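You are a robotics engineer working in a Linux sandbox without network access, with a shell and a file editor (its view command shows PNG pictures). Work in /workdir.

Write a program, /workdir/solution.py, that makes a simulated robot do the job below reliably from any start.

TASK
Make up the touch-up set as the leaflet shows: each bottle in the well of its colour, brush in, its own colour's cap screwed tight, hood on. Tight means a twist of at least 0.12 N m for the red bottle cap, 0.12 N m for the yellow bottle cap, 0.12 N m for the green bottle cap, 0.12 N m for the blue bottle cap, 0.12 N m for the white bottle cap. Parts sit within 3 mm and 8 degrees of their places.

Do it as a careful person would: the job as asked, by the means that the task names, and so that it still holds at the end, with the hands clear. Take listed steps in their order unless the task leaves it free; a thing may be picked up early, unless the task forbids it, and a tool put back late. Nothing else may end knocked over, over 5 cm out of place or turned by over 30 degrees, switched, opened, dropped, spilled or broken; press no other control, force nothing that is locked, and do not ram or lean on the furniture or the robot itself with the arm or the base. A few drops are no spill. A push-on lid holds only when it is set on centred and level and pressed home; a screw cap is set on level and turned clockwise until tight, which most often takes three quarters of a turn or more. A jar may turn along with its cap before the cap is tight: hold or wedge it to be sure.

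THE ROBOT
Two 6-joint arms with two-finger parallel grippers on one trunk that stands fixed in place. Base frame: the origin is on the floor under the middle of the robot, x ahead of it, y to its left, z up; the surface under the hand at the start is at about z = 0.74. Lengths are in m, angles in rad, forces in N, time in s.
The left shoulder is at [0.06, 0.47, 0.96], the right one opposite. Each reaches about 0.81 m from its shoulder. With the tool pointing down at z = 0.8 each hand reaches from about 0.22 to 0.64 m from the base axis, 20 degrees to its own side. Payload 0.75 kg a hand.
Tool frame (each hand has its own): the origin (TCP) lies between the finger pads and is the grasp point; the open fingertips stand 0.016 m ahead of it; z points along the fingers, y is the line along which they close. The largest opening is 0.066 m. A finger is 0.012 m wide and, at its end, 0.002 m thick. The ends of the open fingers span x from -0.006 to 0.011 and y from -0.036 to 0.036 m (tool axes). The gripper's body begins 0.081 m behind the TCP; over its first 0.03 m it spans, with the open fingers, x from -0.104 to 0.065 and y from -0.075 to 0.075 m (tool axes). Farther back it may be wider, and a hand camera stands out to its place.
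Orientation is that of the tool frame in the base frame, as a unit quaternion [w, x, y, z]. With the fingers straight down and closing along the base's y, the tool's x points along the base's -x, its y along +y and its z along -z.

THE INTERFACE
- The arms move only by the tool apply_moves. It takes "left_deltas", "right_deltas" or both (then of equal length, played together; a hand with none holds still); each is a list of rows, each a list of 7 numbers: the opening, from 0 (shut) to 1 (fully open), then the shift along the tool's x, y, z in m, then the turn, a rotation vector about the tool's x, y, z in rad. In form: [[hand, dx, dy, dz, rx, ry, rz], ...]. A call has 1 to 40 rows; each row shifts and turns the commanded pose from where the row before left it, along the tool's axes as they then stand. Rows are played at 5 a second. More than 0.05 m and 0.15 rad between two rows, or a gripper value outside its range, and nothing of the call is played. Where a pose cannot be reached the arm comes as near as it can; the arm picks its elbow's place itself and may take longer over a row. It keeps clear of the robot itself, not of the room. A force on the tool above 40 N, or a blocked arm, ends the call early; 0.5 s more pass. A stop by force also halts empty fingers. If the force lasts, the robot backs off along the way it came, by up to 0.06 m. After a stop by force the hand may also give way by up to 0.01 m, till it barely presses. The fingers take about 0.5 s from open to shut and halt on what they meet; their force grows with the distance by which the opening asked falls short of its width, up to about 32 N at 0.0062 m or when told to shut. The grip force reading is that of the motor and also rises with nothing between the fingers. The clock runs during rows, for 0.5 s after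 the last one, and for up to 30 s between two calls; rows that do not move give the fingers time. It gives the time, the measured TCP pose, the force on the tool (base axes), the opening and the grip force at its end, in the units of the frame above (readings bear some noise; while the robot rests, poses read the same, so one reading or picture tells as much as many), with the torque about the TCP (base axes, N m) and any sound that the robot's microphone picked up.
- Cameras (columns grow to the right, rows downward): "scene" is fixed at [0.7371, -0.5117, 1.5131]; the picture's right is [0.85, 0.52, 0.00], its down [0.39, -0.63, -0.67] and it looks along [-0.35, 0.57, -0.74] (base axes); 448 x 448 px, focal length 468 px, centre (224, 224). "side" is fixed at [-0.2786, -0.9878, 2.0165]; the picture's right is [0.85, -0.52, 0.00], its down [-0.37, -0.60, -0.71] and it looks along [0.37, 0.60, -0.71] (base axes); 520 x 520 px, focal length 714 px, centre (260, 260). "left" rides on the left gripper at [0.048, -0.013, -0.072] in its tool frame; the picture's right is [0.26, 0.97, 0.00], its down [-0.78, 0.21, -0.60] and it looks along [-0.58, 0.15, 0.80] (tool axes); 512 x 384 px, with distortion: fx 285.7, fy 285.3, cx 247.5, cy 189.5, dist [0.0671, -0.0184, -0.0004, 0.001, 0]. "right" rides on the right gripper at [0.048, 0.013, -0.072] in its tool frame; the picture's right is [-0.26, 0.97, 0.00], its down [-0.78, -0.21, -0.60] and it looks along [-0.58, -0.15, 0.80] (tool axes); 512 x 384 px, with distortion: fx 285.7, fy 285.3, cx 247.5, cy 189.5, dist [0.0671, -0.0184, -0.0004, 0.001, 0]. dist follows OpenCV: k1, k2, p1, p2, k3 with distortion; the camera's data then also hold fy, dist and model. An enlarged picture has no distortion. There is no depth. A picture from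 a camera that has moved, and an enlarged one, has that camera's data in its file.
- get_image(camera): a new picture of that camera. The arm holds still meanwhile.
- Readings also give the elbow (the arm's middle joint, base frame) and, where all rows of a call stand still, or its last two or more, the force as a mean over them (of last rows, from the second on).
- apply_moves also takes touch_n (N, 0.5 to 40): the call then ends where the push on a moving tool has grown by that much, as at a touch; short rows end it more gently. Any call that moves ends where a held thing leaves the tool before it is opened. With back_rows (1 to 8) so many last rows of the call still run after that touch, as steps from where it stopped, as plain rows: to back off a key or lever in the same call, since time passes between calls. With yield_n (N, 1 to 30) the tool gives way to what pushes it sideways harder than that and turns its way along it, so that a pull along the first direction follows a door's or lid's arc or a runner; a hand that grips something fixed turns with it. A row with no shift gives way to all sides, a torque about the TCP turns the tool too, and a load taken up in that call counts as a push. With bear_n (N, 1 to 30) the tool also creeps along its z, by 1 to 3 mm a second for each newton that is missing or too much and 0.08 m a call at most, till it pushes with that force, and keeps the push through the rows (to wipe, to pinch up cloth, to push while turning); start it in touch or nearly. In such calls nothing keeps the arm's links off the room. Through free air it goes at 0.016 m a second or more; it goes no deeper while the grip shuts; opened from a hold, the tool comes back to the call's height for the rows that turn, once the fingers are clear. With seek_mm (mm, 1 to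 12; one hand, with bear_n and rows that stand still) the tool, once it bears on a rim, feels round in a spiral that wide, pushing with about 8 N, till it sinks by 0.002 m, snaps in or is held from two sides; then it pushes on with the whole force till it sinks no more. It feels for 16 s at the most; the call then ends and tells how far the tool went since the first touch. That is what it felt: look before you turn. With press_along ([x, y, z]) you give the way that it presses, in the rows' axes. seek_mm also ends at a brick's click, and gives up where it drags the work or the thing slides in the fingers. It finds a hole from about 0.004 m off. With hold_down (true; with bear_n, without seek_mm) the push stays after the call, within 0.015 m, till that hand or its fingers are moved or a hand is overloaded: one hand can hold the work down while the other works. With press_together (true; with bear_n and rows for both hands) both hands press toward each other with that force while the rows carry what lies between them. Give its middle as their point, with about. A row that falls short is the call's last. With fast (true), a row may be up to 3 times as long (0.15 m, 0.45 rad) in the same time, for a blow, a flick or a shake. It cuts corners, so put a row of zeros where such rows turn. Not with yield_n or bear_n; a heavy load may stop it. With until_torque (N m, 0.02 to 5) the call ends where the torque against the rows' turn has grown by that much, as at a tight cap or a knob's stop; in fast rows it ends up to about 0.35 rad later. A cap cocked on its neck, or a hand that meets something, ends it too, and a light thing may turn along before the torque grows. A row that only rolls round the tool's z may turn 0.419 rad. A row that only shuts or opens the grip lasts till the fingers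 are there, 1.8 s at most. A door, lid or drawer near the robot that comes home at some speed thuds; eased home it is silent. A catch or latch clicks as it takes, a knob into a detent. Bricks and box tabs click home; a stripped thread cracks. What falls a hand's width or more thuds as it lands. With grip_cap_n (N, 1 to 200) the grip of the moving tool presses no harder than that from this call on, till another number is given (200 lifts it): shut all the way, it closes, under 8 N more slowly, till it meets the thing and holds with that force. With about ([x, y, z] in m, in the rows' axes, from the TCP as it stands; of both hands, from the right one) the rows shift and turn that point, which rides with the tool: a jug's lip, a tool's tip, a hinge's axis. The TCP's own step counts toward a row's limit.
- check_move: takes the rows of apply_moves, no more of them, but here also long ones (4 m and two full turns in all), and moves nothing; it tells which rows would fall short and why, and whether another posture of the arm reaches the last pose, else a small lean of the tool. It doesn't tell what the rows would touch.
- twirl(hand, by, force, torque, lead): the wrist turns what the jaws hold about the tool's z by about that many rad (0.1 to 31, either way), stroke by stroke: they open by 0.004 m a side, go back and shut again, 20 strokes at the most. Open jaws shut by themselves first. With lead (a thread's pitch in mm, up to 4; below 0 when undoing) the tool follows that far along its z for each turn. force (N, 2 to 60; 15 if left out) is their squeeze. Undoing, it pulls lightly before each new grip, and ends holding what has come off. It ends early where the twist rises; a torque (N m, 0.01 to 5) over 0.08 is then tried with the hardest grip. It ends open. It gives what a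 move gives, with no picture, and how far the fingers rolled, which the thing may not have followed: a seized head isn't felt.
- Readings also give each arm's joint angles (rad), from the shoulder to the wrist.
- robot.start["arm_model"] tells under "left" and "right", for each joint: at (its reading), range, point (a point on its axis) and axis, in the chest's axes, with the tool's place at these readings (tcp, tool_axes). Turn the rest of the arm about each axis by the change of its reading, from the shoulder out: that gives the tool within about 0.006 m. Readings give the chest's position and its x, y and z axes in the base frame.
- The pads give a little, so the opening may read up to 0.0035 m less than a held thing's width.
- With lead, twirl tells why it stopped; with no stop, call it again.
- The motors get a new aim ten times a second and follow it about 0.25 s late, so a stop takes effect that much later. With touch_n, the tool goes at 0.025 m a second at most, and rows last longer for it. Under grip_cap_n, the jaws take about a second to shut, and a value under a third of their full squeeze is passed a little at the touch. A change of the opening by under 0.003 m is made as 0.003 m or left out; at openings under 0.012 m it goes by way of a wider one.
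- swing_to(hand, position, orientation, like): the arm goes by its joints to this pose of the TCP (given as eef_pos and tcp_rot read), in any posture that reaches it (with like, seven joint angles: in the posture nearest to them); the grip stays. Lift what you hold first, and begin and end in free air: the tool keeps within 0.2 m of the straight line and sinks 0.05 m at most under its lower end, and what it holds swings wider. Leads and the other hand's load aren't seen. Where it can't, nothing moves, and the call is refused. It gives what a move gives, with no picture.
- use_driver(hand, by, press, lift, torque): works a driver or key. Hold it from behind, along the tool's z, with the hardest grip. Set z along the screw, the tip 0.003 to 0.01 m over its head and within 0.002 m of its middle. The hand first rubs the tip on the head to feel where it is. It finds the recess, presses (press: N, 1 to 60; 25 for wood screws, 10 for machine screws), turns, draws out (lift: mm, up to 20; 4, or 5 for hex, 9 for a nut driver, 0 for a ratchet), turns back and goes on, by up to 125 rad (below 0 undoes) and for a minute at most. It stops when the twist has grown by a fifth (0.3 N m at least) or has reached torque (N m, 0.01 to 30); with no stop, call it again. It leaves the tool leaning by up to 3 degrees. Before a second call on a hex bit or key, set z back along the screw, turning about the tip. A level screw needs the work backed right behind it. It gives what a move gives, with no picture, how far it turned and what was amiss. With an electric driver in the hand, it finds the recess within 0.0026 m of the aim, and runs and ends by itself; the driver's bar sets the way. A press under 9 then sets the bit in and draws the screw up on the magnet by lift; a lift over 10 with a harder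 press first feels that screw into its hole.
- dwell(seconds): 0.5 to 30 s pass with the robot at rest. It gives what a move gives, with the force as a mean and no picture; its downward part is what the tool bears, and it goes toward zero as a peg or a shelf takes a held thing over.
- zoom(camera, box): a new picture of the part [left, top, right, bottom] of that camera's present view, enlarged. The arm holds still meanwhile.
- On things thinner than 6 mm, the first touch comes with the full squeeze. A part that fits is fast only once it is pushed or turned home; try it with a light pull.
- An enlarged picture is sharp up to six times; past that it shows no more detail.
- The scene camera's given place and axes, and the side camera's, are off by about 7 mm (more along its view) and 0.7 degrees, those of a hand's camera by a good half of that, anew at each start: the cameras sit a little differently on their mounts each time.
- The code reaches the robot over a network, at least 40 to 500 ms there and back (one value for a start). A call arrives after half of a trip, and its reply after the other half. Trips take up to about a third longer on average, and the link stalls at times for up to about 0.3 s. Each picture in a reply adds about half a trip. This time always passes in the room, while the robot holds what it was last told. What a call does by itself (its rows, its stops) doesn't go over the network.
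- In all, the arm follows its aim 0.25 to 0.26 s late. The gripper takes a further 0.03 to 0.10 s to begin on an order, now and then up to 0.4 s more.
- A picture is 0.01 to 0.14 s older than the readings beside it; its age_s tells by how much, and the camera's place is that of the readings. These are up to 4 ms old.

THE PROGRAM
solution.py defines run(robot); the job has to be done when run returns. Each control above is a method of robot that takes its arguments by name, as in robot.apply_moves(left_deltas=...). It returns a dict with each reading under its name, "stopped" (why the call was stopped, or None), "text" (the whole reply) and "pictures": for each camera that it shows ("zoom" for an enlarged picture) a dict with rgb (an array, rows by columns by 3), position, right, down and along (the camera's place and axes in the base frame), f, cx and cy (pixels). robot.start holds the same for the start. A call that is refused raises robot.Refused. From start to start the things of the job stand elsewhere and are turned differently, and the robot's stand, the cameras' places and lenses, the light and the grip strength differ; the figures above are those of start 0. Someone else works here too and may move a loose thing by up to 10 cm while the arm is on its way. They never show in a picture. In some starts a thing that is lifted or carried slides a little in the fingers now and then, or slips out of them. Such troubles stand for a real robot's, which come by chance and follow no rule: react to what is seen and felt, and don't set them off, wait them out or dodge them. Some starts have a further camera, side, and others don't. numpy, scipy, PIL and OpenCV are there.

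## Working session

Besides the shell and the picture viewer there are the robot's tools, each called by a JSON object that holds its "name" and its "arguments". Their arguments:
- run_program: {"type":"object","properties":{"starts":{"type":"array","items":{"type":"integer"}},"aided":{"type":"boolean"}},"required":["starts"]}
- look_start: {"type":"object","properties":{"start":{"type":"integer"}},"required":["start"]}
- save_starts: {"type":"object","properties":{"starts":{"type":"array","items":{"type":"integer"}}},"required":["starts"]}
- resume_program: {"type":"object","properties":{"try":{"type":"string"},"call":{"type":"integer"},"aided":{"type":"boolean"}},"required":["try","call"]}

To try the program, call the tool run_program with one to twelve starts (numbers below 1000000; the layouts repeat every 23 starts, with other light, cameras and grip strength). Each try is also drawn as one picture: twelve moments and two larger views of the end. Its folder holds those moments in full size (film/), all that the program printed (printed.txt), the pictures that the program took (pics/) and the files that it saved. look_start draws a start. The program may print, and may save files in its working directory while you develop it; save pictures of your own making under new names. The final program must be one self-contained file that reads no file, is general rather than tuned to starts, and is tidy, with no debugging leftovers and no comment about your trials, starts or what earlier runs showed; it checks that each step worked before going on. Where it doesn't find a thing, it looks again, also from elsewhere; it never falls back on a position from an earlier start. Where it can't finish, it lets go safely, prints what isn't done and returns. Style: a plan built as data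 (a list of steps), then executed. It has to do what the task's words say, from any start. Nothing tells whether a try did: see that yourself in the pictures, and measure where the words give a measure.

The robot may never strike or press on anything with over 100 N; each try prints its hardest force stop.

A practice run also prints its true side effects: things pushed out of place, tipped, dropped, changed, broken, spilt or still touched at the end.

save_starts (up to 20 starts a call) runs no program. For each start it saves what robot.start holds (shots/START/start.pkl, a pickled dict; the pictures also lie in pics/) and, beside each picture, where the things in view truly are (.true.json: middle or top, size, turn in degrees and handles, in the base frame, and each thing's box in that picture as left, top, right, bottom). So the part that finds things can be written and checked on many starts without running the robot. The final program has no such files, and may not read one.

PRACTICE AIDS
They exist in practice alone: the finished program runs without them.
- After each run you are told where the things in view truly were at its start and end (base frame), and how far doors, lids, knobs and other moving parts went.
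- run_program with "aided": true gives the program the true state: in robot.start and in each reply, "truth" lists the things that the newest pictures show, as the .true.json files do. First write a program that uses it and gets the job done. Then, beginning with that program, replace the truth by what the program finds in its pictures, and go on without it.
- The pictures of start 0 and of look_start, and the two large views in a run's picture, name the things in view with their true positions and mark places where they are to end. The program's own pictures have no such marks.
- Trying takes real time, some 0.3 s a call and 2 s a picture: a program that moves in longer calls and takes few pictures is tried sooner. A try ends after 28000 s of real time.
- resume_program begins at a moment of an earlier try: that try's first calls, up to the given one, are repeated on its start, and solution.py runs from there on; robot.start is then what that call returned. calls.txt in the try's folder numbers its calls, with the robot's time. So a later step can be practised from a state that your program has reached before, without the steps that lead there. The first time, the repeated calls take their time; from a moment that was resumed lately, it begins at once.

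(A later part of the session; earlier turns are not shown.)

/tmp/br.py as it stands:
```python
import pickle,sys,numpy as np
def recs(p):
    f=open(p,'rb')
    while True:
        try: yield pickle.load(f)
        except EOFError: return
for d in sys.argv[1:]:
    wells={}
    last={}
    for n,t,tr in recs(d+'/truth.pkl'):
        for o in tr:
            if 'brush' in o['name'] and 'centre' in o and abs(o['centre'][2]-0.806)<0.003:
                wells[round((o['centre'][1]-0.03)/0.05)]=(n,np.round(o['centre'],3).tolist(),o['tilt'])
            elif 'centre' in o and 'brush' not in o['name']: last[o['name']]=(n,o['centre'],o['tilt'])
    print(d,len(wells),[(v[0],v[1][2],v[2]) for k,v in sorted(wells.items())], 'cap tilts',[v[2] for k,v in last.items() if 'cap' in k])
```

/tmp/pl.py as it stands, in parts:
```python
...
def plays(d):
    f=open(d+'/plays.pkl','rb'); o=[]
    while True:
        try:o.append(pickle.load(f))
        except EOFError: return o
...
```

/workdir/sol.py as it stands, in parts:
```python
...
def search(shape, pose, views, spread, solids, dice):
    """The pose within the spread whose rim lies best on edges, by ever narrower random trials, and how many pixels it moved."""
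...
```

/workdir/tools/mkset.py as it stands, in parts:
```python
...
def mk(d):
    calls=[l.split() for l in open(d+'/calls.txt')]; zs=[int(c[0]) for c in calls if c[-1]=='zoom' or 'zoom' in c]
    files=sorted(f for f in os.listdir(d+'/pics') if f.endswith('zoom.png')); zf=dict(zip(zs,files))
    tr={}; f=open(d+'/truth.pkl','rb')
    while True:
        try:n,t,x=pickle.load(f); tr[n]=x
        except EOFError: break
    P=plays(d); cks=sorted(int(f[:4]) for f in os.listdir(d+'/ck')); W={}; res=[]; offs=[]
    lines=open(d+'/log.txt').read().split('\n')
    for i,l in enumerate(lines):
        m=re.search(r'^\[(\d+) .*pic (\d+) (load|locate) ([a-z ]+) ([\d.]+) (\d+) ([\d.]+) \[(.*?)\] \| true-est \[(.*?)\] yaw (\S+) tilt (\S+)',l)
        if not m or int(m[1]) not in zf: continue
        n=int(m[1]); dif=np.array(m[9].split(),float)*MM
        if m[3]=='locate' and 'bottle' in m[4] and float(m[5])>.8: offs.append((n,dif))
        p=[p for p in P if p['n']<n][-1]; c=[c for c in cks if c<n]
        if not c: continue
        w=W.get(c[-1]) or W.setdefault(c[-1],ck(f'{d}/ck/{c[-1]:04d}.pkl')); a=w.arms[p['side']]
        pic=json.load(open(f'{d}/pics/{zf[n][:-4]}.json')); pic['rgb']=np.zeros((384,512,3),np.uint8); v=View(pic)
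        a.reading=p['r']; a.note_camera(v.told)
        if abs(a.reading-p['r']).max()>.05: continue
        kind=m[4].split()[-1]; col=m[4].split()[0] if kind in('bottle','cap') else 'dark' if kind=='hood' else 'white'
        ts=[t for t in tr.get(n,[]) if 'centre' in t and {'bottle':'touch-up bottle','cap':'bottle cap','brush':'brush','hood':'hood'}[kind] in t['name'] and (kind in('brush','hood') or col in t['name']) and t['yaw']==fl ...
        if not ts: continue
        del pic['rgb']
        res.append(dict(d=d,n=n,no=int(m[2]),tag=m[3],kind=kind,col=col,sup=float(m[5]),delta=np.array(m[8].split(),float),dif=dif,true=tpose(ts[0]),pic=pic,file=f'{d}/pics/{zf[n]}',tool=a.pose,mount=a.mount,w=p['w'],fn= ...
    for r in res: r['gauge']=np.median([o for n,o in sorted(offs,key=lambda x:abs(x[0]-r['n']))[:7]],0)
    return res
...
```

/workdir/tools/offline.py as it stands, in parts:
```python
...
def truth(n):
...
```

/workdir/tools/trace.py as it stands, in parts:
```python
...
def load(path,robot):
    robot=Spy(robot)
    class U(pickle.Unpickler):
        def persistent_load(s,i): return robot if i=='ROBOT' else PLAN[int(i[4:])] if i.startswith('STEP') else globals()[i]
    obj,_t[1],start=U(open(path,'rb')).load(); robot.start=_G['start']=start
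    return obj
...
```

```bash
cd /workdir; python3 /tmp/br.py runs/033_*; grep -H -E "TROUBLE|STOPPED|SOUND|REFUSED|CRASH|set aside|draw out" runs/033*/log.txt | cut -c1-200 | sed 's/runs\///; s/\/log.txt//'; grep -H "locate hood" runs/033*/log.txt | cut -c6-170 | sed 's/\/log.txt//'
```

```text
runs/033_start231 5 [(577, 0.806, 0), (577, 0.806, 0), (577, 0.806, 0), (577, 0.806, 0), (577, 0.806, 0)] cap tilts [0, 0, 0, 0, 0]
runs/033_start232 5 [(638, 0.806, 0), (638, 0.806, 0), (638, 0.806, 0), (638, 0.806, 0), (638, 0.806, 0)] cap tilts [0, 0, 0, 0, 0]
runs/033_start234 5 [(624, 0.806, 0), (624, 0.806, 0), (624, 0.806, 0), (624, 0.806, 0), (624, 0.806, 0)] cap tilts [0, 0, 0, 0, 0]
runs/033_start236 5 [(765, 0.806, 0), (765, 0.806, 0), (765, 0.806, 0), (765, 0.806, 0), (765, 0.806, 0)] cap tilts [0, 0, 0, 0, 0]
runs/033_start237 5 [(613, 0.806, 0), (613, 0.806, 0), (613, 0.806, 0), (613, 0.806, 0), (613, 0.806, 0)] cap tilts [0, 0, 0, 0, 0]
runs/033_start240 5 [(638, 0.806, 0), (638, 0.806, 0), (638, 0.806, 0), (638, 0.806, 0), (638, 0.806, 0)] cap tilts [0, 0, 0, 0, 0]
runs/033_start242 5 [(574, 0.806, 0), (574, 0.806, 0), (574, 0.806, 0), (574, 0.806, 0), (574, 0.806, 0)] cap tilts [0, 0, 0, 0, 0]
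runs/033_start243 5 [(610, 0.806, 0), (610, 0.806, 0), (610, 0.806, 0), (610, 0.806, 0), (610, 0.806, 0)] cap tilts [0, 0, 0, 0, 0]
runs/033_start248 5 [(563, 0.806, 0), (563, 0.806, 0), (563, 0.806, 0), (563, 0.806, 0), (563, 0.806, 0)] cap tilts [0, 0, 0, 0, 0]
runs/033_start251 5 [(578, 0.806, 0), (578, 0.806, 0), (578, 0.806, 0), (578, 0.806, 0), (578, 0.806, 0)] cap tilts [0, 0, 0, 0, 0]
runs/033_start252 5 [(788, 0.806, 0), (788, 0.806, 0), (788, 0.806, 0), (788, 0.806, 0), (788, 0.806, 0)] cap tilts [0, 0, 0, 0, 0]
runs/033_start258 5 [(635, 0.806, 0), (635, 0.806, 0), (635, 0.806, 0), (635, 0.806, 0), (635, 0.806, 0)] cap tilts [0, 0, 0, 0, 0]
033_start240:[229 487s cpu134] TROUBLE a brush into the white bottle: missed the brush
033_start243:[234 591s cpu216] draw out [-22.  12.   0.] 3.0
033_start243:[263 652s cpu219] TROUBLE green cap screwed tight: the green cap is not where it was
033_start252:[146 296s cpu36] STOPPED apply_moves stopped in row 6 (left hand): the held thing left the tool; the commanded pose is now the measured one
033_start252:[146 296s cpu36] TROUBLE red bottle into its well: the left arm stopped on its way: stopped in row 6 (left hand): the held thing left the tool; the commanded pose is now the 
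033_start252:[318 726s cpu161] draw out [-10.   6.   0.] 3.0
033_start258:[318 715s cpu308] draw out [ 6. 10.  0.] 0.7
033_start231:[554 1417s cpu234] pic 116 locate hood 1.00 118 1.00 [-0.3  0.4 -0.6  0.  -0.2  0.2] | true-est [-4.1  1.8 -0.2] yaw -90 tilt 0
033_start231:[577 1462s cpu236] pic 120 locate hood 1.00 320 1.00 [ 0.2  0.6  0.6  0.  -0.2  0.2] | true-est [-4.2  2.5 -0.6] yaw -90 tilt 0
033_start232:[614 1293s cpu126] pic 124 locate hood 1.00 118 1.00 [ 0.2 -1.6  0.3 -0.  -0.  -0.3] | true-est [ 1.2 -0.9 -0.6] yaw 91 tilt 0
033_start232:[638 1339s cpu127] pic 128 locate hood 1.00 320 1.00 [ 0.  -1.3  0.3 -0.5  0.   0.6] | true-est [ 1.6 -0.8 -0.3] yaw 90 tilt 0
033_start234:[600 1282s cpu261] pic 139 locate hood 1.00 114 1.00 [ 0.2  0.3 -0.6 -0.  -0.2  0.1] | true-est [0.9 0.7 0.3] yaw -94 tilt 0
033_start234:[624 1323s cpu262] pic 143 locate hood 1.00 320 1.00 [ 1.5 -0.8  0.   0.2  0.  -0.4] | true-est [ 0.9  1.2 -0. ] yaw -90 tilt 0
033_start236:[741 1463s cpu183] pic 135 locate hood 1.00 127 1.00 [ 0.6 -0.5 -0.5  0.  -0.1  0.2] | true-est [-1.4  9.3 -0.1] yaw -90 tilt 0
033_start236:[765 1506s cpu185] pic 139 locate hood 1.00 320 1.00 [ 0.2  0.2  0.1 -0.1 -0.1  0.5] | true-est [-1.2  8.5 -0.1] yaw -90 tilt 0
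033_start237:[589 1458s cpu289] pic 127 locate hood 1.00 115 1.00 [ 0.7 -0.3 -0.7  0.  -0.2  0.2] | true-est [ 1.3 -1.8 -0. ] yaw -90 tilt 0
033_start237:[613 1505s cpu290] pic 131 locate hood 0.97 312 0.79 [ 1.4 -0.3 -0.3  0.  -0.   0.2] | true-est [ 1.1 -1.4  0.3] yaw -90 tilt 0
033_start240:[614 1326s cpu215] pic 138 locate hood 1.00 125 1.00 [ 0.3  0.8 -0.3 -0.  -0.1 -0.1] | true-est [-7.1 -4.2 -0.3] yaw -90 tilt 0
033_start240:[638 1368s cpu216] pic 142 locate hood 0.98 320 0.96 [-0.3  0.6  0.8 -0.3 -0.1  0.7] | true-est [-6.9 -2.8 -0.8] yaw -90 tilt 0
033_start242:[550 1279s cpu157] pic 119 locate hood 1.00 115 1.00 [-0.6  3.2 -0.6  0.  -0.1 -0.1] | true-est [-2.5  5.6 -0.2] yaw -90 tilt 0
033_start242:[574 1324s cpu159] pic 123 locate hood 1.00 320 1.00 [ 0.2 -2.1  1.  -0.3 -0.1  0.2] | true-est [-3.1  6.3 -1. ] yaw -90 tilt 0
033_start243:[586 1434s cpu259] pic 138 locate hood 1.00 122 1.00 [ 1.  -0.2 -0.6  0.  -0.3  0. ] | true-est [ 6.6 -0.3 -0. ] yaw -90 tilt 0
033_start243:[610 1480s cpu261] pic 142 locate hood 1.00 313 1.00 [-0.  -0.9  0.7 -0.8 -0.2 -0.1] | true-est [ 7.2  0.6 -0.7] yaw -90 tilt 0
033_start248:[539 1099s cpu172] pic 114 locate hood 1.00 112 1.00 [ 0.6 -0.9 -0.1 -0.  -0.1 -0.3] | true-est [ 2.9 -0.8 -0. ] yaw -90 tilt 0
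033_start248:[563 1138s cpu174] pic 118 locate hood 1.00 320 1.00 [ 0.5  0.  -0.3  0.   0.   0.5] | true-est [ 3.5 -1.6  0.3] yaw -90 tilt 0
033_start251:[554 1261s cpu283] pic 112 locate hood 1.00 121 1.00 [ 0.  -0.3 -0.6  0.  -0.1 -0. ] | true-est [-2.2  1.2  0.5] yaw -90 tilt 0
033_start251:[578 1301s cpu284] pic 116 locate hood 1.00 320 1.00 [ 1.5 -1.4  0.8  0.1 -0.2  0.5] | true-est [-2.8  1.  -0.8] yaw -90 tilt 0
033_start252:[764 1612s cpu189] pic 160 locate hood 1.00 121 1.00 [-0.1 -0.7 -0.5  0.  -0.1 -0.2] | true-est [ 0.4  6.8 -0.4] yaw -90 tilt 0
033_start252:[788 1659s cpu190] pic 164 locate hood 0.95 320 0.94 [ 0.7 -1.4  0.7 -0.4 -0.   0.2] | true-est [ 0.4  5.8 -0.7] yaw -90 tilt 0
033_start258:[612 1320s cpu324] pic 126 locate hood 1.00 109 1.00 [-1.  -0.6 -0.4  0.  -0.2 -0.1] | true-est [ 4.   4.1 -0.1] yaw -90 tilt 0
033_start258:[635 1354s cpu325] pic 130 locate hood 1.00 320 1.00 [ 0.5 -0.2  1.  -0.2 -0.3  0.4] | true-est [ 4.1  4.6 -1. ] yaw -90 tilt 0
```

```bash
cd /workdir; cat > /tmp/caps.py <<'P'
import sys,re,glob
for d in sys.argv[1:]:
    cur=None; out=[]
    for l in open(d+'/log.txt'):
        if '] step ' in l:
            if cur and cur[1]: out.append(cur)
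            cur=[l.split('step ')[1].strip(),[],0]
        elif '] stroke ' in l:
            m=re.search(r'stroke (-?\d+) of (\d+)\S* (\S+).*T \[(.*?)\].*h (\S+)',l)
            T=[float(x) for x in m[4].split()]
            cur[1].append((int(m[1]),m[3]!='None',T[2]))
    if cur and cur[1]: out.append(cur)
    print(d[-3:],' | '.join('%s %d° n%d last %s'%(c[0][:3],sum(s[0] for s in c[1]),len(c[1]),' '.join('%d:%.2f'%(s[0],s[2]) for s in c[1] if s[1])) for c in out))
P
python3 /tmp/caps.py runs/033_*
```

```text
231 gre 792° n6 last 155:-0.05 5:-0.03 | blu 791° n9 last 52:-0.04 4:-0.06 | yel 807° n5 last 178:-0.05 20:-0.03 | whi 824° n9 last 32:-0.13 4:-0.09 | red 824° n5 last 195:-0.03 23:-0.01
232 gre 792° n11 last 44:-0.03 6:-0.07 | blu 807° n10 last 69:-0.18 17:-0.09 | yel 801° n9 last 61:-0.03 5:-0.22 | whi 814° n10 last 16:-0.04 20:0.02 | red 790° n7 last 35:-0.04 6:-0.19
234 gre 869° n9 last 2:-0.06 26:-0.03 | blu 876° n10 last 82:-0.08 3:-0.13 27:-0.08 | yel 824° n7 last 17:-0.01 22:0.00 | whi 807° n7 last 2:-0.05 16:-0.05 | red 786° n5 last 175:-0.04 5:-0.10
236 gre 813° n17 last 17:0.01 3:-0.01 | blu 825° n13 last 67:-0.09 12:-0.09 | yel 813° n11 last 53:-0.02 17:-0.04 | whi 820° n12 last 51:-0.16 19:-0.04 | red 796° n10 last 7:-0.04 5:-0.04
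237 gre 802° n8 last 29:-0.05 7:-0.25 | blu 812° n9 last 11:-0.09 14:-0.04 | yel 795° n5 last 179:-0.10 8:-0.30 | whi 790° n7 last 37:0.00 3:-0.03 | red 793° n5 last 179:0.00 7:-0.04
240 gre 798° n8 last 74:-0.15 4:-0.09 | blu 795° n9 last 51:0.01 6:-0.10 | yel 793° n7 last 4:0.00 4:-0.06 | whi 797° n8 last 23:-0.03 8:-0.03 | red 795° n5 last 181:-0.01 7:-0.05
242 gre 807° n8 last 85:-0.05 4:-0.16 | blu 829° n9 last 88:-0.19 7:-0.04 | yel 798° n7 last 82:-0.05 6:-0.27 | whi 800° n7 last 84:-0.04 3:-0.02 | red 797° n5 last 176:-0.08 13:0.01
243 blu 786° n8 last 62:0.02 4:-0.19 | yel 799° n5 last 179:0.00 13:0.00 | whi 793° n6 last 156:-0.09 7:-0.10 | red 800° n5 last 185:-0.09 8:-0.06 | gre 862° n9 last 4:-0.23 19:-0.05
248 gre 797° n8 last 70:-0.09 7:-0.10 | blu 823° n9 last 16:-0.05 22:-0.07 | yel 799° n5 last 174:-0.10 18:-0.01 | whi 819° n7 last 43:-0.18 26:-0.01 | red 839° n6 last 183:-0.04 40:-0.02 7:-0.09
251 gre 798° n8 last 71:-0.30 7:-0.03 | blu 801° n9 last 3:-0.02 8:-0.04 | yel 796° n7 last 4:-0.20 7:-0.07 | whi 791° n7 last 73:-0.10 7:-0.06 | red 814° n6 last 2:-0.01 4:-0.24
252 gre 798° n10 last 70:-0.25 8:-0.08 | blu 801° n13 last 41:-0.05 12:-0.04 | yel 806° n10 last 18:-0.01 6:-0.16 | whi 909° n20 last 15:-0.02 6:-0.28 3:-0.33 | red 815° n8 last 38:0.01 13:-0.06
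258 gre 792° n7 last 38:-0.01 4:-0.04 | blu 817° n8 last 80:-0.17 17:0.00 | yel 805° n5 last 188:-0.02 8:-0.02 | whi 807° n10 last 8:0.00 16:-0.03 | red 797° n5 last 185:-0.18 6:-0.01
```

```bash
cd /workdir; cat > /tmp/capyaw.py <<'P'
import sys,pickle,re
import numpy as np
for d in sys.argv[1:]:
    T=[]
    with open(d+'/truth.pkl','rb') as f:
        while True:
            try: T.append(pickle.load(f))
            except EOFError: break
    L=open(d+'/log.txt').read().split('\n'); out=[]
    for i,l in enumerate(L):
        if '] strokes ' in l:
            n=int(l[1:].split()[0]); col=re.search(r'locate (\w+) cap',L[i-1])[1]
            def get(tr,nm): 
                return next((t for t in tr if t['name']==nm),None)
            b=[t for t in T if t[0]<=n][-1][2]
            c0,b0=get(b,col+' bottle cap'),get(b,col+' touch-up bottle')
            a=next(t[2] for t in T[::-1] if get(t[2],col+' bottle cap') and get(t[2],col+' touch-up bottle'))
            c1,b1=get(a,col+' bottle cap'),get(a,col+' touch-up bottle')
            out.append('%s %d(%.3f)'%(col[:3],720+((c0['yaw']-(b0 or b1)['yaw'])-(c1['yaw']-b1['yaw']))%360,c0['centre'][2]))
    print(d[-3:],'  '.join(out))
P
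python3 /tmp/capyaw.py runs/033_* runs/028_*; python3 - <<'P'
import pickle
f=open('/workdir/runs/033_start231/truth.pkl','rb')
while True:
    try: t=pickle.load(f)
    except EOFError: break
print([x for x in t[2] if 'cap' in x['name']][:1])
P
```

```text
231 gre 775(0.829)  blu 785(0.829)  yel 788(0.829)  whi 791(0.829)  red 785(0.829)
232 gre 786(0.829)  blu 788(0.829)  yel 786(0.829)  whi 788(0.829)  red 788(0.829)
234 gre 788(0.829)  blu 787(0.829)  yel 787(0.829)  whi 785(0.829)  red 787(0.829)
236 gre 787(0.829)  blu 789(0.829)  yel 787(0.829)  whi 789(0.829)  red 788(0.829)
237 gre 788(0.829)  blu 792(0.829)  yel 786(0.829)  whi 785(0.829)  red 789(0.829)
240 gre 791(0.829)  blu 790(0.829)  yel 784(0.829)  whi 786(0.829)  red 787(0.829)
242 gre 786(0.829)  blu 788(0.829)  yel 783(0.829)  whi 786(0.829)  red 776(0.829)
243 blu 790(0.829)  yel 786(0.829)  whi 783(0.829)  red 787(0.829)  gre 789(0.829)
248 gre 787(0.829)  blu 787(0.829)  yel 785(0.829)  whi 783(0.829)  red 788(0.829)
251 gre 789(0.829)  blu 787(0.829)  yel 789(0.829)  whi 786(0.829)  red 789(0.829)
252 gre 790(0.829)  blu 787(0.829)  yel 784(0.829)  whi 787(0.829)  red 787(0.829)
258 gre 786(0.829)  blu 789(0.829)  yel 784(0.829)  whi 789(0.829)  red 790(0.829)
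230 gre 790(0.829)  blu 788(0.829)  yel 789(0.829)  whi 776(0.829)  red 786(0.829)
233 gre 784(0.829)  blu 789(0.829)  yel 786(0.829)  whi 788(0.829)  red 784(0.829)
235 gre 775(0.829)  blu 788(0.829)  yel 789(0.829)  whi 791(0.829)  red 789(0.829)
238 gre 789(0.829)  blu 784(0.829)  yel 774(0.829)  whi 789(0.829)  red 787(0.829)
239 gre 789(0.829)  blu 789(0.829)  yel 785(0.829)  whi 788(0.829)  red 785(0.829)
241 gre 790(0.829)  blu 788(0.829)  yel 784(0.829)  red 788(0.829)  whi 789(0.829)
244 gre 786(0.829)  blu 786(0.829)  yel 786(0.829)  whi 784(0.829)  red 787(0.829)
245 gre 790(0.829)  blu 789(0.829)  yel 786(0.829)  whi 790(0.829)  red 791(0.829)
246 gre 787(0.829)  blu 789(0.829)  yel 786(0.829)  whi 787(0.829)  red 783(0.829)
247 gre 788(0.829)  blu 789(0.829)  yel 788(0.829)  whi 773(0.829)  red 787(0.829)
249 gre 792(0.829)  blu 786(0.829)  yel 786(0.829)  whi 775(0.829)  red 793(0.829)
250 gre 787(0.829)  blu 784(0.829)  yel 786(0.829)  whi 786(0.829)  red 786(0.829)
[{'name': 'red bottle cap', 'centre': [0.484, 0.181, 0.824], 'size': [0.026, 0.026, 0.027], 'yaw': -29.0, 'tilt': 0, 'foot_top_z': [0.811, 0.838]}]
```

```bash
cd /workdir; show(){ awk -v c="step $2 cap" 'index($0,c){f=1;next} /\] step /{f=0} f' $1/log.txt | grep -E "stroke|locate . *.* cap|\] cap |steer" | cut -c1-190; echo; }; show runs/033_start231 green; show runs/033_start242 red; show runs/028_start230 white | tail -9; show runs/028_start235 green | tail -9;  show runs/028_start238 yellow | tail -9; ls /tmp/e*.py; ls runs | head -50 | tr '\n' ' '
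```

```text
[281 728s cpu221] pic 81 locate green cap 0.97 61 0.96 [ 0.8 -1.1 -0.4 -0.   0.   1.9] | true-est [-3.   2.8 -0.2] yaw -13 tilt 0
[291 753s cpu223] steer z 27 miss [ 0.  -0.8  0.9] F [1.6 2.8 2.3]
[292 754s cpu223] steer z 14 miss [-1.4 -0.8 -2.1] F [2.1 2.6 2.9]
[293 756s cpu223] steer z 4 miss [0.1 0.4 1.4] F [ -8.2 -11.5   2.5]
[293 756s cpu223] cap [ 0.1  0.7 -0.1]
[293 756s cpu223] cap [ 0.1  0.7 -0.1]
[293 756s cpu223] cap [ 0.1  0.7 -0.1]
[296 759s cpu223] pic 85 locate green cap 0.74 89 0.71 [ 0.3 -0.7 -0.   0.   0.  -0.1] | true-est [-3.9  2.5  0. ] yaw -72 tilt 0
[299 772s cpu223] pic 86 locate green cap 0.82 97 0.80 [ 0.3  0.6  0.5 -0.   0.1 -0. ] | true-est [-4.2  1.9 -0.5] yaw -72 tilt 0
[299 772s cpu223] strokes left 22 tilt 15
[302 783s cpu223] stroke 158 of 157.5 None w 24.0 T [-0.09 -0.22  0.06] F [-10.4   8.   -0.2] h 5.5
[306 798s cpu223] stroke 158 of 157.5 None w 24.6 T [-0.03 -0.16  0.03] F [-11.2   6.7  -1.5] h 4.4
[310 813s cpu224] stroke 158 of 157.5 None w 24.6 T [-0.06 -0.19  0.07] F [-10.9   7.2   0.5] h 3.4
[314 827s cpu224] stroke 158 of 157.5 None w 24.3 T [-0.06 -0.18  0.05] F [-10.6   7.3   0.9] h 2.3
[318 841s cpu224] stroke 155 of 157.5 stopped in row 22 (left hand): the torqu w 24.3 T [ 0.06  0.15 -0.05] F [ 6.3 -4.1  1.9] h 1.3
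[323 852s cpu224] stroke 5 of 45.0 stopped in row 3 (left hand): the torque w 24.0 T [-0.19 -0.07 -0.03] F [-7.6  8.4 -1.1] h 0.2

[506 1161s cpu153] pic 112 locate red cap 0.96 59 0.94 [-0.7  2.4 -0.8  0.1  0.  -0.6] | true-est [-2.9  3.8  0.3] yaw -74 tilt 0
[515 1175s cpu154] steer z 27 miss [2.5 0.4 1.1] F [ 1.  -1.5  3.3]
[516 1177s cpu155] steer z 14 miss [ 0.  -0.9  0.3] F [ 1.1 -0.6  2.9]
[517 1178s cpu155] steer z 4 miss [ 1.7 -1.7  6.9] F [0.3 0.8 8.1]
[517 1178s cpu155] cap [ 0.7 -1.9  5.4]
[518 1184s cpu155] cap [ 3.9 -1.2  6.2]
[519 1189s cpu155] cap [ 2.  -0.9  0.8]
[522 1192s cpu155] pic 116 locate red cap 0.76 90 0.66 [-0.3  0.5  0.6  0.  -0.   0.1] | true-est [-4.9  6.4 -0.6] yaw -59 tilt 0
[524 1197s cpu155] pic 117 locate red cap 0.69 90 0.64 [-0.4  1.1  0.2 -0.  -0.   0.1] | true-est [-4.4  5.2 -0.8] yaw -59 tilt 0
[524 1197s cpu155] strokes left 28 tilt 0
[527 1207s cpu155] stroke 202 of 202.5 None w 24.5 T [ 0.09 -0.14  0.04] F [ 5.6 -3.3 -3.6] h 5.8
[531 1225s cpu155] stroke 203 of 202.5 None w 24.5 T [ 0.14 -0.01  0.04] F [ 5.9 -4.7  1.1] h 4.5
[535 1240s cpu155] stroke 203 of 202.5 None w 24.2 T [-0.06  0.    0.05] F [ 4.3 -3.5  0. ] h 3.1
[539 1256s cpu156] stroke 176 of 202.5 stopped in row 27 (left hand): the torqu w 24.7 T [ 0.08  0.01 -0.08] F [ 2.7 -2.7  0.8] h 1.7
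[544 1266s cpu156] stroke 13 of 45.0 stopped in row 4 (left hand): the torque w 24.2 T [-0.02  0.06  0.01] F [ 1.7 -0.3  0.7] h 0.6

[476 1024s cpu250] strokes right 21 tilt 15
[479 1032s cpu250] stroke 150 of 150.0 None w 24.5 T [-0.14 -0.02  0.14] F [-10.2 -12.4   4. ] h 5.7
[483 1046s cpu251] stroke 149 of 150.0 None w 24.5 T [-0.16  0.06  0.09] F [-11.3 -12.9   3. ] h 4.7
[487 1060s cpu251] stroke 150 of 150.0 None w 24.5 T [-0.05  0.05  0.08] F [ -9.2 -11.3   1.6] h 3.7
[491 1073s cpu251] stroke 150 of 150.0 None w 24.5 T [0.04 0.01 0.05] F [ -8.5 -10.9   1. ] h 2.7
[495 1086s cpu251] stroke 150 of 150.0 None w 24.1 T [ 0.07 -0.02  0.05] F [ -8.8 -10.1   0.2] h 1.7
[499 1096s cpu251] stroke 32 of 150.0 stopped in row 6 (right hand): the torqu w 24.1 T [ 0.09 -0.2  -0.04] F [-7.2 -6.8 -1.3] h 0.7
[504 1101s cpu251] stroke 3 of 45.0 stopped in row 3 (right hand): the torqu w 24.5 T [ 0.03 -0.13 -0.02] F [-9.5 -8.2 -0.7] h 0.5

[377 864s cpu322] strokes left 20 tilt 15
[380 872s cpu322] stroke 142 of 142.5 None w 24.5 T [0.03 0.01 0.03] F [-12.6   6.5   1.5] h 5.4
[384 885s cpu322] stroke 142 of 142.5 None w 24.2 T [-0.07 -0.19  0.06] F [-11.6   5.9  -0.2] h 4.4
[388 898s cpu322] stroke 142 of 142.5 None w 23.9 T [ 0.04 -0.12  0.05] F [-12.    6.    0.7] h 3.5
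[392 911s cpu322] stroke 143 of 142.5 None w 24.2 T [-0.06 -0.13  0.07] F [-11.4   5.8  -0.2] h 2.5
[396 925s cpu322] stroke 142 of 142.5 None w 24.4 T [ 0.02 -0.1   0.08] F [-10.8   6.7   0.6] h 1.6
[400 935s cpu322] stroke 73 of 142.5 stopped in row 12 (left hand): the torqu w 24.0 T [-0.12  0.15 -0.1 ] F [-1.   0.1  0. ] h 0.6
[405 942s cpu322] stroke 4 of 45.0 stopped in row 3 (left hand): the torque w 24.4 T [-0.13 -0.08 -0.14] F [-10.4   8.9  -0.6] h 0.2

[473 978s cpu241] pic 126 locate yellow cap 0.78 92 0.74 [ 0.4  0.1 -0.2 -0.1  0.2 -0. ] | true-est [ 0.1 -0.9 -0.3] yaw 143 tilt 0
[473 978s cpu241] strokes left 24 tilt 8
[476 986s cpu241] stroke 173 of 172.5 None w 24.4 T [-0.07 -0.02  0.08] F [-13.7   9.6  -1.6] h 5.3
[480 1000s cpu241] stroke 173 of 172.5 None w 24.4 T [-0.07  0.07  0.07] F [-14.1   9.3   0.2] h 4.2
[484 1013s cpu241] stroke 172 of 172.5 None w 24.6 T [0.01 0.13 0.08] F [-13.4  10.6   1.4] h 3.0
[488 1026s cpu241] stroke 172 of 172.5 None w 24.6 T [-0.06  0.07  0.09] F [-14.    8.7   0.3] h 1.9
[492 1038s cpu241] stroke 95 of 172.5 stopped in row 16 (left hand): the torqu w 24.4 T [ 0.12  0.15 -0.11] F [ 7.5 -6.8  2.3] h 0.7
[497 1045s cpu241] stroke 7 of 45.0 stopped in row 3 (left hand): the torque w 24.6 T [-0.17 -0.1  -0.17] F [-11.   10.   -1.7] h 0.1

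/tmp/e1.py
/tmp/e2.py
/tmp/e20.py
/tmp/e21.py
/tmp/e3.py
/tmp/e4.py
/tmp/e5.py
/tmp/e6.py
/tmp/e7.py
/tmp/e8.py
/tmp/e9.py
/tmp/e_arm.py
003_start3 004_start11 005_start11 006_start10 006_start3 007_start3 008_start16 008_start18 008_start3 009_start18 010_start16 010_start18 011_start16 011_start18 012_start18 012_start6 013_start18 013_start3 014_start18 014_start3 015_start18 016_start18 017_start18 018_start18 019_start18 020_start100 020_start101 020_start102 020_start103 020_start104 020_start105 020_start106 020_start107 020_start108 020_start109 020_start110 020_start111 021_start112 021_start113 021_start114 021_start115 021_start116 021_start117 021_start118 021_start119 021_start120 021_start121 021_start122 022_start0 022_start18 
```

```bash
cd /workdir; for r in 015 016 017 018; do echo == $r; ls runs/${r}_start18 | tr '\n' ' '; echo; grep -v "pic " runs/${r}_start18/log.txt | cut -c1-210 | tail -45; done 2>&1 | head -170
```

```text
== 015
calls.txt film film.png log.txt pics plays.pkl printed.txt solution.py tr 
[251 398s cpu1] plan white cap 10.1 right face0 pitch-7.5 to [ 0.48  -0.068  0.828] checks 4
== 016
calls.txt capdown.pkl film film.png log.txt pics plays.pkl printed.txt solution.py tr 
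[251 398s cpu1] plan white cap 10.1 right face0 pitch-7.5 to [ 0.48  -0.068  0.828] checks 4
[256 408s cpu1] at grip [ 0.8 -0.5  0.8 -0.2 -0.3 -0. ]
[257 409s cpu1] take white cap width 23.9 of 26.0
[262 415s cpu1] h 27 [-0.7  0.3 -2.   0.   0.1  0. ] [0.7 1.1 2.9] [-0.12  0.14  0.04]
[262 415s cpu1] settled [-0.7  0.3 -2.   0.   0.1  0. ]
[263 416s cpu1] h 22 [-0.6  0.4 -1.8 -0.1  0.2  0. ] [1.4 1.6 2.2] [-0.16  0.12 -0.03]
[264 417s cpu1] h 19 [ 0.2 -0.   0.6 -0.1 -0.   0.1] [-2.2 -1.8 -3.1] [ 0.18 -0.13 -0.02]
[265 418s cpu1] h 16 [-1.4 -1.5 -4.6 -0.3  0.2  0.1] [-0.2  0.   1.6] [-0.11  0.17 -0.02]
[266 419s cpu1] h 13 [-0.7 -0.9 -2.  -0.3  0.2  0.1] [-7.8 -7.7  0. ] [ 0.11 -0.14 -0.02]
[267 420s cpu1] h 10 [-0.5 -0.7 -1.3 -0.1 -0.   0.1] [-2.  -1.6  2.1] [-0.07  0.06 -0.02]
[268 421s cpu1] h 8 [ 0.6  0.4 -1.1 -0.1 -0.1  0.1] [-8.  -7.6  1.2] [-0.1   0.07  0.05]
[269 422s cpu1] h 6 [ 0.6  1.   1.   0.1 -0.1  0. ] [ 8.5  8.9 -0.7] [-0.12  0.08  0.  ]
[270 423s cpu1] h 4 [-0.3  0.6  1.8  0.1  0.1  0. ] [ 9.2  8.5 -0.6] [-0.13  0.12 -0.03]
[271 424s cpu1] h 2 [ 0.5  0.8  1.6  0.3 -0.3  0.1] [-2.9  0.2 10.4] [ 0.07  0.15 -0.01]
[272 424s cpu1] ('green bottle cap', array([ -76., -355.,  -17.]), 75.0, 0)
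[272 424s cpu1] SAVED capdown
[273 426s cpu1] a 30 [ 0.8  0.3  0.8  0.  -0.   0.1] [-7.8 -9.8  1.6] [ 0.09 -0.14  0.03] 0.54
[274 428s cpu1] a 60 [ 1.7  0.4  1.5 -0.3 -0.  -0.1] [-6.5 -7.2  2. ] [-0.02 -0.01  0.04] 1.09
[275 429s cpu1] a 90 [ 1.1 -0.3  1.  -0.1 -0.  -0.1] [ -9.7 -10.8   1.7] [ 0.07 -0.06  0.06] 1.61
[276 431s cpu1] a 120 [ 1.  -0.2  1.7 -0.  -0.2  0.1] [ -9.8 -11.1   1.4] [-0.08 -0.11  0.08] 2.1
== 017
calls.txt film film.png log.txt pics plays.pkl printed.txt solution.py tr 
[273 425s cpu0] [('white touch-', [0.484, -0.069, 0.792], -90.0, 0), ('white bottle', [0.484, -0.069, 0.829], -150.0, 0)]
[276 429s cpu0] [('white touch-', [0.485, -0.069, 0.792], -90.0, 0), ('white bottle', [0.485, -0.069, 0.829], -150.0, 0)]
[277 429s cpu1] [  0.5 -98.2  46.1   0.    0.   -0.1]
[277 429s cpu1] right 21 14.999999999999995
[280 435s cpu1] grip 0.0243 30.5 [ 8.4  4.4 10.8] [-0.25  0.18  0.  ]
[281 437s cpu1] a 22.5 [-0.3 -1.2 -0.5] [ 9.3  8.1 -1. ] [-0.12  0.22  0.08] -15.0
[282 438s cpu1] a 45.0 [ 0.5 -0.7  0.2] [ 9.7  7.2 -1.5] [-0.14  0.18  0.05] -3.0
[283 439s cpu1] a 67.5 [ 0.7 -1.5 -0.9] [ 8.9  8.  -1.6] [-0.1   0.13  0.08] -10.0
[284 440s cpu1] a 90.0 [ 1.  -1.6 -0.5] [-6.6 -7.4 -0.1] [ 0.16 -0.1   0.04] -8.0
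[285 442s cpu1] a 112.5 [ 1.  -1.6 -1.2] [-7.6 -9.5  0.1] [ 0.06 -0.03  0.08] -15.0
[286 443s cpu1] a 135.0 [ 0.9 -1.1 -1.3] [-7.6 -9.5  0. ] [ 0.04 -0.08  0.07] -14.0
[287 444s cpu1] a 157.5 [ 0.9 -1.5 -1. ] [ -8.7 -11.9   0.8] [ 0.03 -0.04  0.07] -9.0
[289 446s cpu1] [('white touch-', [0.485, -0.069, 0.792], -91.0, 0), ('white bottle', [0.485, -0.069, 0.828], 61.0, 0)]
[291 452s cpu1] grip 0.0247 31.2 [-6.5 -4.1  1.5] [ 0.02 -0.07 -0.03]
[292 454s cpu1] a 22.5 [ 0.2 -0.3 -0.1] [ 9.7  6.4 -0.7] [-0.06  0.14  0.08] -5.0
[293 455s cpu1] a 45.0 [ 0.2 -0.6 -0.4] [11.6  6.6 -1.2] [-0.05  0.07  0.08] -12.0
[294 456s cpu1] a 67.5 [ 0.2 -0.6 -0.8] [ 8.2  6.  -0.6] [-0.19  0.08  0.07] -11.0
[295 458s cpu1] a 90.0 [ 0.4 -0.4 -0.8] [-5.6 -8.   2.2] [-0.02 -0.19  0.03] -10.0
[296 459s cpu1] a 112.5 [ 1.  -0.5 -1.8] [-6.1 -9.5  3.4] [ 0.04 -0.13  0.05] -15.0
[297 460s cpu1] a 135.0 [ 1.4 -0.4 -1. ] [ -7.3 -11.5   3.5] [-0.06 -0.1   0.09] -14.0
[298 461s cpu1] a 157.5 [ 2.  -0.9 -2. ] [ -8.2 -12.8   3.5] [-0.07 -0.05  0.1 ] -17.0
[300 463s cpu1] [('white touch-', [0.485, -0.068, 0.792], -90.0, 0), ('white bottle', [0.485, -0.068, 0.827], -88.0, 0)]
[302 469s cpu1] grip 0.0243 31.3 [-2.8 -2.   3.4] [-0.04 -0.01  0.02]
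[303 471s cpu1] a 22.5 [0.3 0.  0.3] [10.7  7.4 -1.1] [-0.14  0.07  0.08] -9.0
[304 472s cpu1] a 45.0 [-1.3  0.1 -0.2] [10.4  7.3 -1.6] [-0.12  0.08  0.03] -12.0
[305 473s cpu1] a 67.5 [-1.4  0.2 -0.2] [10.4  7.5 -1.9] [-0.13  0.04  0.04] -14.0
[306 474s cpu1] a 90.0 [-0.9  0.1 -1. ] [-6.4 -9.4  2.3] [-0.03 -0.11  0.05] -13.0
[307 476s cpu1] a 112.5 [-0.3 -0.6 -1.4] [-5.5 -9.9  1.5] [-0.05 -0.14  0.05] -16.0
[308 477s cpu1] a 135.0 [-0.4  0.3 -1.1] [ -7.2 -11.5   1.7] [ 0.04 -0.02  0.08] -15.0
[309 478s cpu1] a 157.5 [ 0.1 -0.  -0.3] [ -7.4 -13.    1.2] [-0.08 -0.12  0.11] -13.0
[311 479s cpu1] [('white touch-', [0.484, -0.068, 0.792], -90.0, 0), ('white bottle', [0.484, -0.068, 0.826], 122.0, 0)]
[313 486s cpu1] grip 0.0247 31.1 [-5.3 -3.2  1.1] [ 0.03 -0.08 -0.03]
[314 487s cpu1] a 22.5 [-0.1 -1.3  0.2] [12.7  6.3 -1.9] [-0.12  0.07  0.07] -14.0
[315 488s cpu1] a 45.0 [-0.5 -0.7 -0.2] [10.4  6.7 -2. ] [-0.16  0.07  0.07] -11.0
[316 490s cpu1] a 67.5 [-0.6 -0.6  0.4] [10.1  6.  -2.3] [-0.16 -0.01 -0.01] -17.0
[317 491s cpu1] a 90.0 [-1.7 -1.1 -1.7] [ -5.4 -10.2   0.8] [ 0.01 -0.18  0.06] -13.0
[318 492s cpu1] a 112.5 [-1.5 -0.7 -1.7] [ -5.7 -10.7   1.8] [-0.01 -0.15  0.11] -11.0
[319 493s cpu1] a 135.0 [-1.5 -0.7 -1.7] [ -6.6 -12.2  -0.1] [-0.07 -0.1   0.07] -11.0
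[320 494s cpu1] a 157.5 [-1.5 -0.8 -1.7] [ -9.1 -14.3   2.4] [-0.12 -0.03  0.09] -14.0
[322 496s cpu1] [('white touch-', [0.484, -0.068, 0.792], -90.0, 0), ('white bottle', [0.484, -0.068, 0.825], -28.0, 0)]
[326 503s cpu1] [('white touch-', [0.484, -0.068, 0.792], -90.0, 0), ('white bottle', [0.484, -0.068, 0.825], -27.0, 0)]
== 018
calls.txt film film.png log.txt pics plays.pkl printed.txt solution.py tr 
[291 466s cpu1] a 15.0 [ 1.2 -1.7 -1.5] [ -9.8 -11.6   1.7] [-0.1   0.03  0.05] -18.0
[293 468s cpu1] [('white touch-', [0.485, -0.068, 0.792], -90.0, 0), ('white bottle', [0.485, -0.068, 0.826], 122.0, 0)]
[295 474s cpu1] grip 0.0247 30.8 [-11.2  -7.6   0.9] [ 0.04 -0.14 -0.05]
[296 479s cpu1] a 15.0 [ 1.9  0.4 -1.7] [-3.8 -7.6  0.2] [-0.17  0.07  0.05] -14.0
[298 481s cpu1] [('white touch-', [0.485, -0.068, 0.792], -90.0, 0), ('white bottle', [0.485, -0.068, 0.825], -28.0, 0)]
[300 487s cpu1] grip 0.0247 30.7 [-4.5 -3.3  3.3] [-0.03 -0.13 -0.02]
[301 488s cpu1] a 15.0 [-0.1 -0.4 -1.4] [10.1  6.2 -0.9] [-0.08  0.08  0.08] -6.0
[302 489s cpu1] a 30.0 [ 0.2  0.1 -1. ] [11.   7.  -0.8] [-0.12  0.16  0.07] -10.0
[303 490s cpu1] a 45.0 [-0.4 -0.1 -1.4] [ 9.5  6.3 -1. ] [-0.16  0.15  0.06] -7.0
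[304 491s cpu1] a 60.0 [ 0.6  0.1 -1.3] [10.6  6.  -1.4] [-0.2   0.14  0.04] -18.0
[305 492s cpu1] a 75.0 [ 0.5  0.2 -1.3] [ 4.5  1.3 -3.8] [ 0.07 -0.17  0.02] -14.0
[306 494s cpu1] a 90.0 [-0.1  1.  -1.6] [ -8.2 -10.1   2. ] [ 0.01 -0.04  0.06] -12.0
[307 495s cpu1] a 105.0 [ 0.1  1.5 -1.8] [ -6.2 -10.4   1.3] [ 0.01 -0.05  0.06] -16.0
[308 496s cpu1] a 120.0 [ 1.3  0.8 -1.7] [ -7.2 -11.3   1.3] [-0.02 -0.08  0.04] -18.0
[309 497s cpu1] a 135.0 [ 2.1  0.2 -1.8] [ -8.7 -13.1   2. ] [-0.11 -0.03  0.12] -17.0
[310 498s cpu1] a 150.0 [ 2.1 -0.5 -2.1] [ -7.8 -14.    0.7] [-0.1  -0.1   0.07] -15.0
[312 499s cpu1] [('white touch-', [0.485, -0.068, 0.792], -90.0, 0), ('white bottle', [0.485, -0.068, 0.824], -177.0, 0)]
[314 505s cpu1] grip 0.0243 31.0 [-8.5 -6.2 -0.3] [ 0.08 -0.14 -0.04]
[315 506s cpu1] a 15.0 [-0.9  1.2 -0.6] [11.5  7.2 -0.4] [-0.13  0.07  0.02] -7.0
[316 507s cpu1] a 30.0 [-1.6  1.3 -0.1] [11.5  6.5 -1.4] [-0.14  0.1   0.06] -8.0
[317 508s cpu1] a 45.0 [-2.   1.6 -0.9] [ 8.8  6.  -1.8] [-0.08  0.16  0.11] -14.0
[318 509s cpu1] a 60.0 [-1.9  1.5 -0.8] [11.4  7.7 -1.8] [-0.07  0.13  0.42] -39.0
[319 510s cpu1] a 75.0 [-1.1  1.8 -0.3] [ 7.   3.4 -3.8] [ 0.12 -0.14  0.23] -31.0
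[320 511s cpu1] a 90.0 [ 0.9  1.6 -1.3] [ -4.8 -10.   -0.1] [ 0.15 -0.15  0.35] -33.0
[321 512s cpu1] a 105.0 [1.1 2.4 0.6] [-5.3 -8.5 -0.1] [ 0.12 -0.17  0.15] -23.0
[322 513s cpu1] a 120.0 [2.1 1.1 1. ] [-4.7 -8.8  1.1] [ 0.07 -0.14 -0.01] -9.0
[323 514s cpu1] a 135.0 [ 5.8 -1.3  3.2] [ -3.7 -13.1   3.2] [ 0.12  0.   -0.03] -10.0
[324 516s cpu1] STOPPED apply_moves stopped in row 1 (right hand): the held thing left the tool; the commanded pose is now the measured one
[324 516s cpu1] a 150.0 [ 8.  -1.   6.2] [-2.1 -5.  -0.3] [-0.04  0.01 -0.04] 0.0
[326 516s cpu1] [('white touch-', [0.485, -0.07, 0.792], -90.0, 0), ('white bottle', [0.485, -0.07, 0.824], 140.0, 0)]
[328 523s cpu1] grip 0.0239 31.1 [-2.9 -2.3  2.6] [-0.01 -0.08 -0.02]
[329 524s cpu1] a 15.0 [-0.6  0.5  0.9] [14.1  8.5 -2.8] [-0.01  0.04  0.29] -26.0
[330 525s cpu1] a 30.0 [-0.6  0.9  1.5] [14.2  8.9 -3.3] [-0.07  0.01  0.35] -32.0
[331 526s cpu1] a 45.0 [-1.1  2.2  1.9] [12.6  8.1 -2.7] [-0.05 -0.07  0.11] -29.0
[332 527s cpu1] a 60.0 [-0.2  0.9  4.6] [13.1  9.6 -3.3] [-0.07 -0.01  0.06] -23.0
[333 529s cpu1] STOPPED apply_moves stopped in row 2 (right hand): the held thing left the tool; the commanded pose is now the measured one
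[333 529s cpu1] a 75.0 [-1.8  3.1 10.2] [-4.3 -3.4 -0.8] [ 0.11 -0.12  0.03] 0.0
[334 531s cpu1] STOPPED apply_moves stopped in row 1 (right hand): the held thing left the tool; the commanded pose is now the measured one
[334 531s cpu1] a 90.0 [-0.5  2.7 10.4] [1.1 1.4 0.4] [-0.07  0.   -0.05] 0.0
[335 532s cpu1] a 105.0 [ 1.  -0.6 10.1] [-2.  -5.6  4.9] [ 0.16 -0.07  0.07] -10.0
[336 533s cpu1] a 120.0 [ 2.6 -2.   9.8] [-1.7 -6.1  6. ] [ 0.17 -0.03  0.04] -19.0
[337 534s cpu1] a 135.0 [ 1.6 -3.5  9.2] [-1.8 -8.5  5.6] [0.12 0.02 0.09] -15.0
[338 535s cpu1] a 150.0 [ 2.4 -3.9  7.4] [ -2.9 -11.    7.8] [0.18 0.06 0.09] -13.0
[340 538s cpu1] [('white touch-', [0.473, -0.073, 0.801], -88.0, 21), ('white bottle', [0.462, -0.076, 0.83], 138.0, 21)]
[344 544s cpu1] [('white touch-', [0.485, -0.071, 0.792], -90.0, 0), ('white bottle', [0.485, -0.071, 0.824], 139.0, 0)]
```

```bash
cd /workdir; ls runs/033_start231/ck runs/033_start242/ck | tr '\n' ' '; sed -n '316,327p' runs/033_start231/calls.txt | cut -c1-330; python3 - <<'P'
import pickle,numpy as np
np.set_printoptions(precision=3,suppress=True,linewidth=200)
f=open('/workdir/runs/033_start231/plays.pkl','rb')
while True:
    try: p=pickle.load(f)
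    except EOFError: break
    if 317<=p['n']<=325: print(p['n'],p['fn'],p['o'],'r0',np.degrees(p['r0']),'r',np.degrees(p['r']),'aimN',np.degrees(p['aims'][-1])[5],p['T'],p['stop'])
P
```

```text
runs/033_start231/ck: 0078.pkl 0094.pkl 0109.pkl 0124.pkl 0139.pkl 0154.pkl 0170.pkl 0186.pkl 0218.pkl 0247.pkl 0278.pkl 0326.pkl 0383.pkl 0438.pkl 0496.pkl 0550.pkl  runs/033_start242/ck: 0078.pkl 0094.pkl 0110.pkl 0125.pkl 0153.pkl 0174.pkl 0192.pkl 0210.pkl 0230.pkl 0249.pkl 0281.pkl 0337.pkl 0395.pkl 0446.pkl 0503.pkl 0547.pkl 316 834.0 s apply_moves
317 835.4 s apply_moves
318 841.1 s apply_moves
319 842.5 s apply_moves
320 843.8 s swing_to
321 849.0 s apply_moves
322 850.5 s apply_moves
323 852.2 s apply_moves
324 853.6 s apply_moves
325 854.8 s swing_to
326 856.6 s apply_moves
327 861.5 s apply_moves
317 ['grip', 'stroke', 'screw_cap'] {} r0 [-47.212  54.603  45.321  15.298  81.417 -90.184] r [-47.326  54.603  45.321  15.298  81.303 -90.928] aimN -90.79846760490538 [0.11 0.27 0.07] None
318 ['follow', 'stroke', 'screw_cap'] {'until_torque': 0.14} r0 [-47.326  54.603  45.321  15.298  81.303 -90.928] r [-37.128  53.915  46.925 -15.413  79.527  79.985] aimN 83.58254784294736 [ 0.06  0.15 -0.05] stopped in row 22 (left hand): the torque grew by the amount asked; the commanded pose is now the measured one
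319 ['grip', 'stroke', 'screw_cap'] {} r0 [-37.128  53.915  46.925 -15.413  79.527  79.985] r [-37.128  53.915  47.498 -15.413  78.724  79.928] aimN 79.98490820026292 [ 0.05  0.14 -0.04] None
321 ['follow', 'screw_cap', 'carry_out'] {} r0 [-37.128  53.915  47.498 -15.413  78.724  79.928] r [-47.097  55.119  44.805  15.126  81.417 -90.298] aimN -90.8954808745486 [-0.13 -0.03 -0.02] None
322 ['grip', 'stroke', 'screw_cap'] {} r0 [-47.097  55.119  44.805  15.126  81.417 -90.298] r [-47.212  55.119  44.977  15.413  81.074 -90.699] aimN -90.8954808745486 [0.09 0.3  0.08] None
323 ['follow', 'stroke', 'screw_cap'] {'until_torque': 0.2} r0 [-47.212  55.119  44.977  15.413  81.074 -90.699] r [-47.097  52.598  49.102  15.011  77.808 -86.689] aimN -44.583688842438974 [-0.19 -0.07 -0.03] stopped in row 3 (left hand): the torque grew by the amount asked; the commanded pose is now the measured one
324 ['grip', 'stroke', 'screw_cap'] {} r0 [-47.097  52.598  49.102  15.011  77.808 -86.689] r [-47.097  52.598  48.988  15.011  77.922 -86.689] aimN -86.68851440329355 [-0.05  0.   -0.04] None
```

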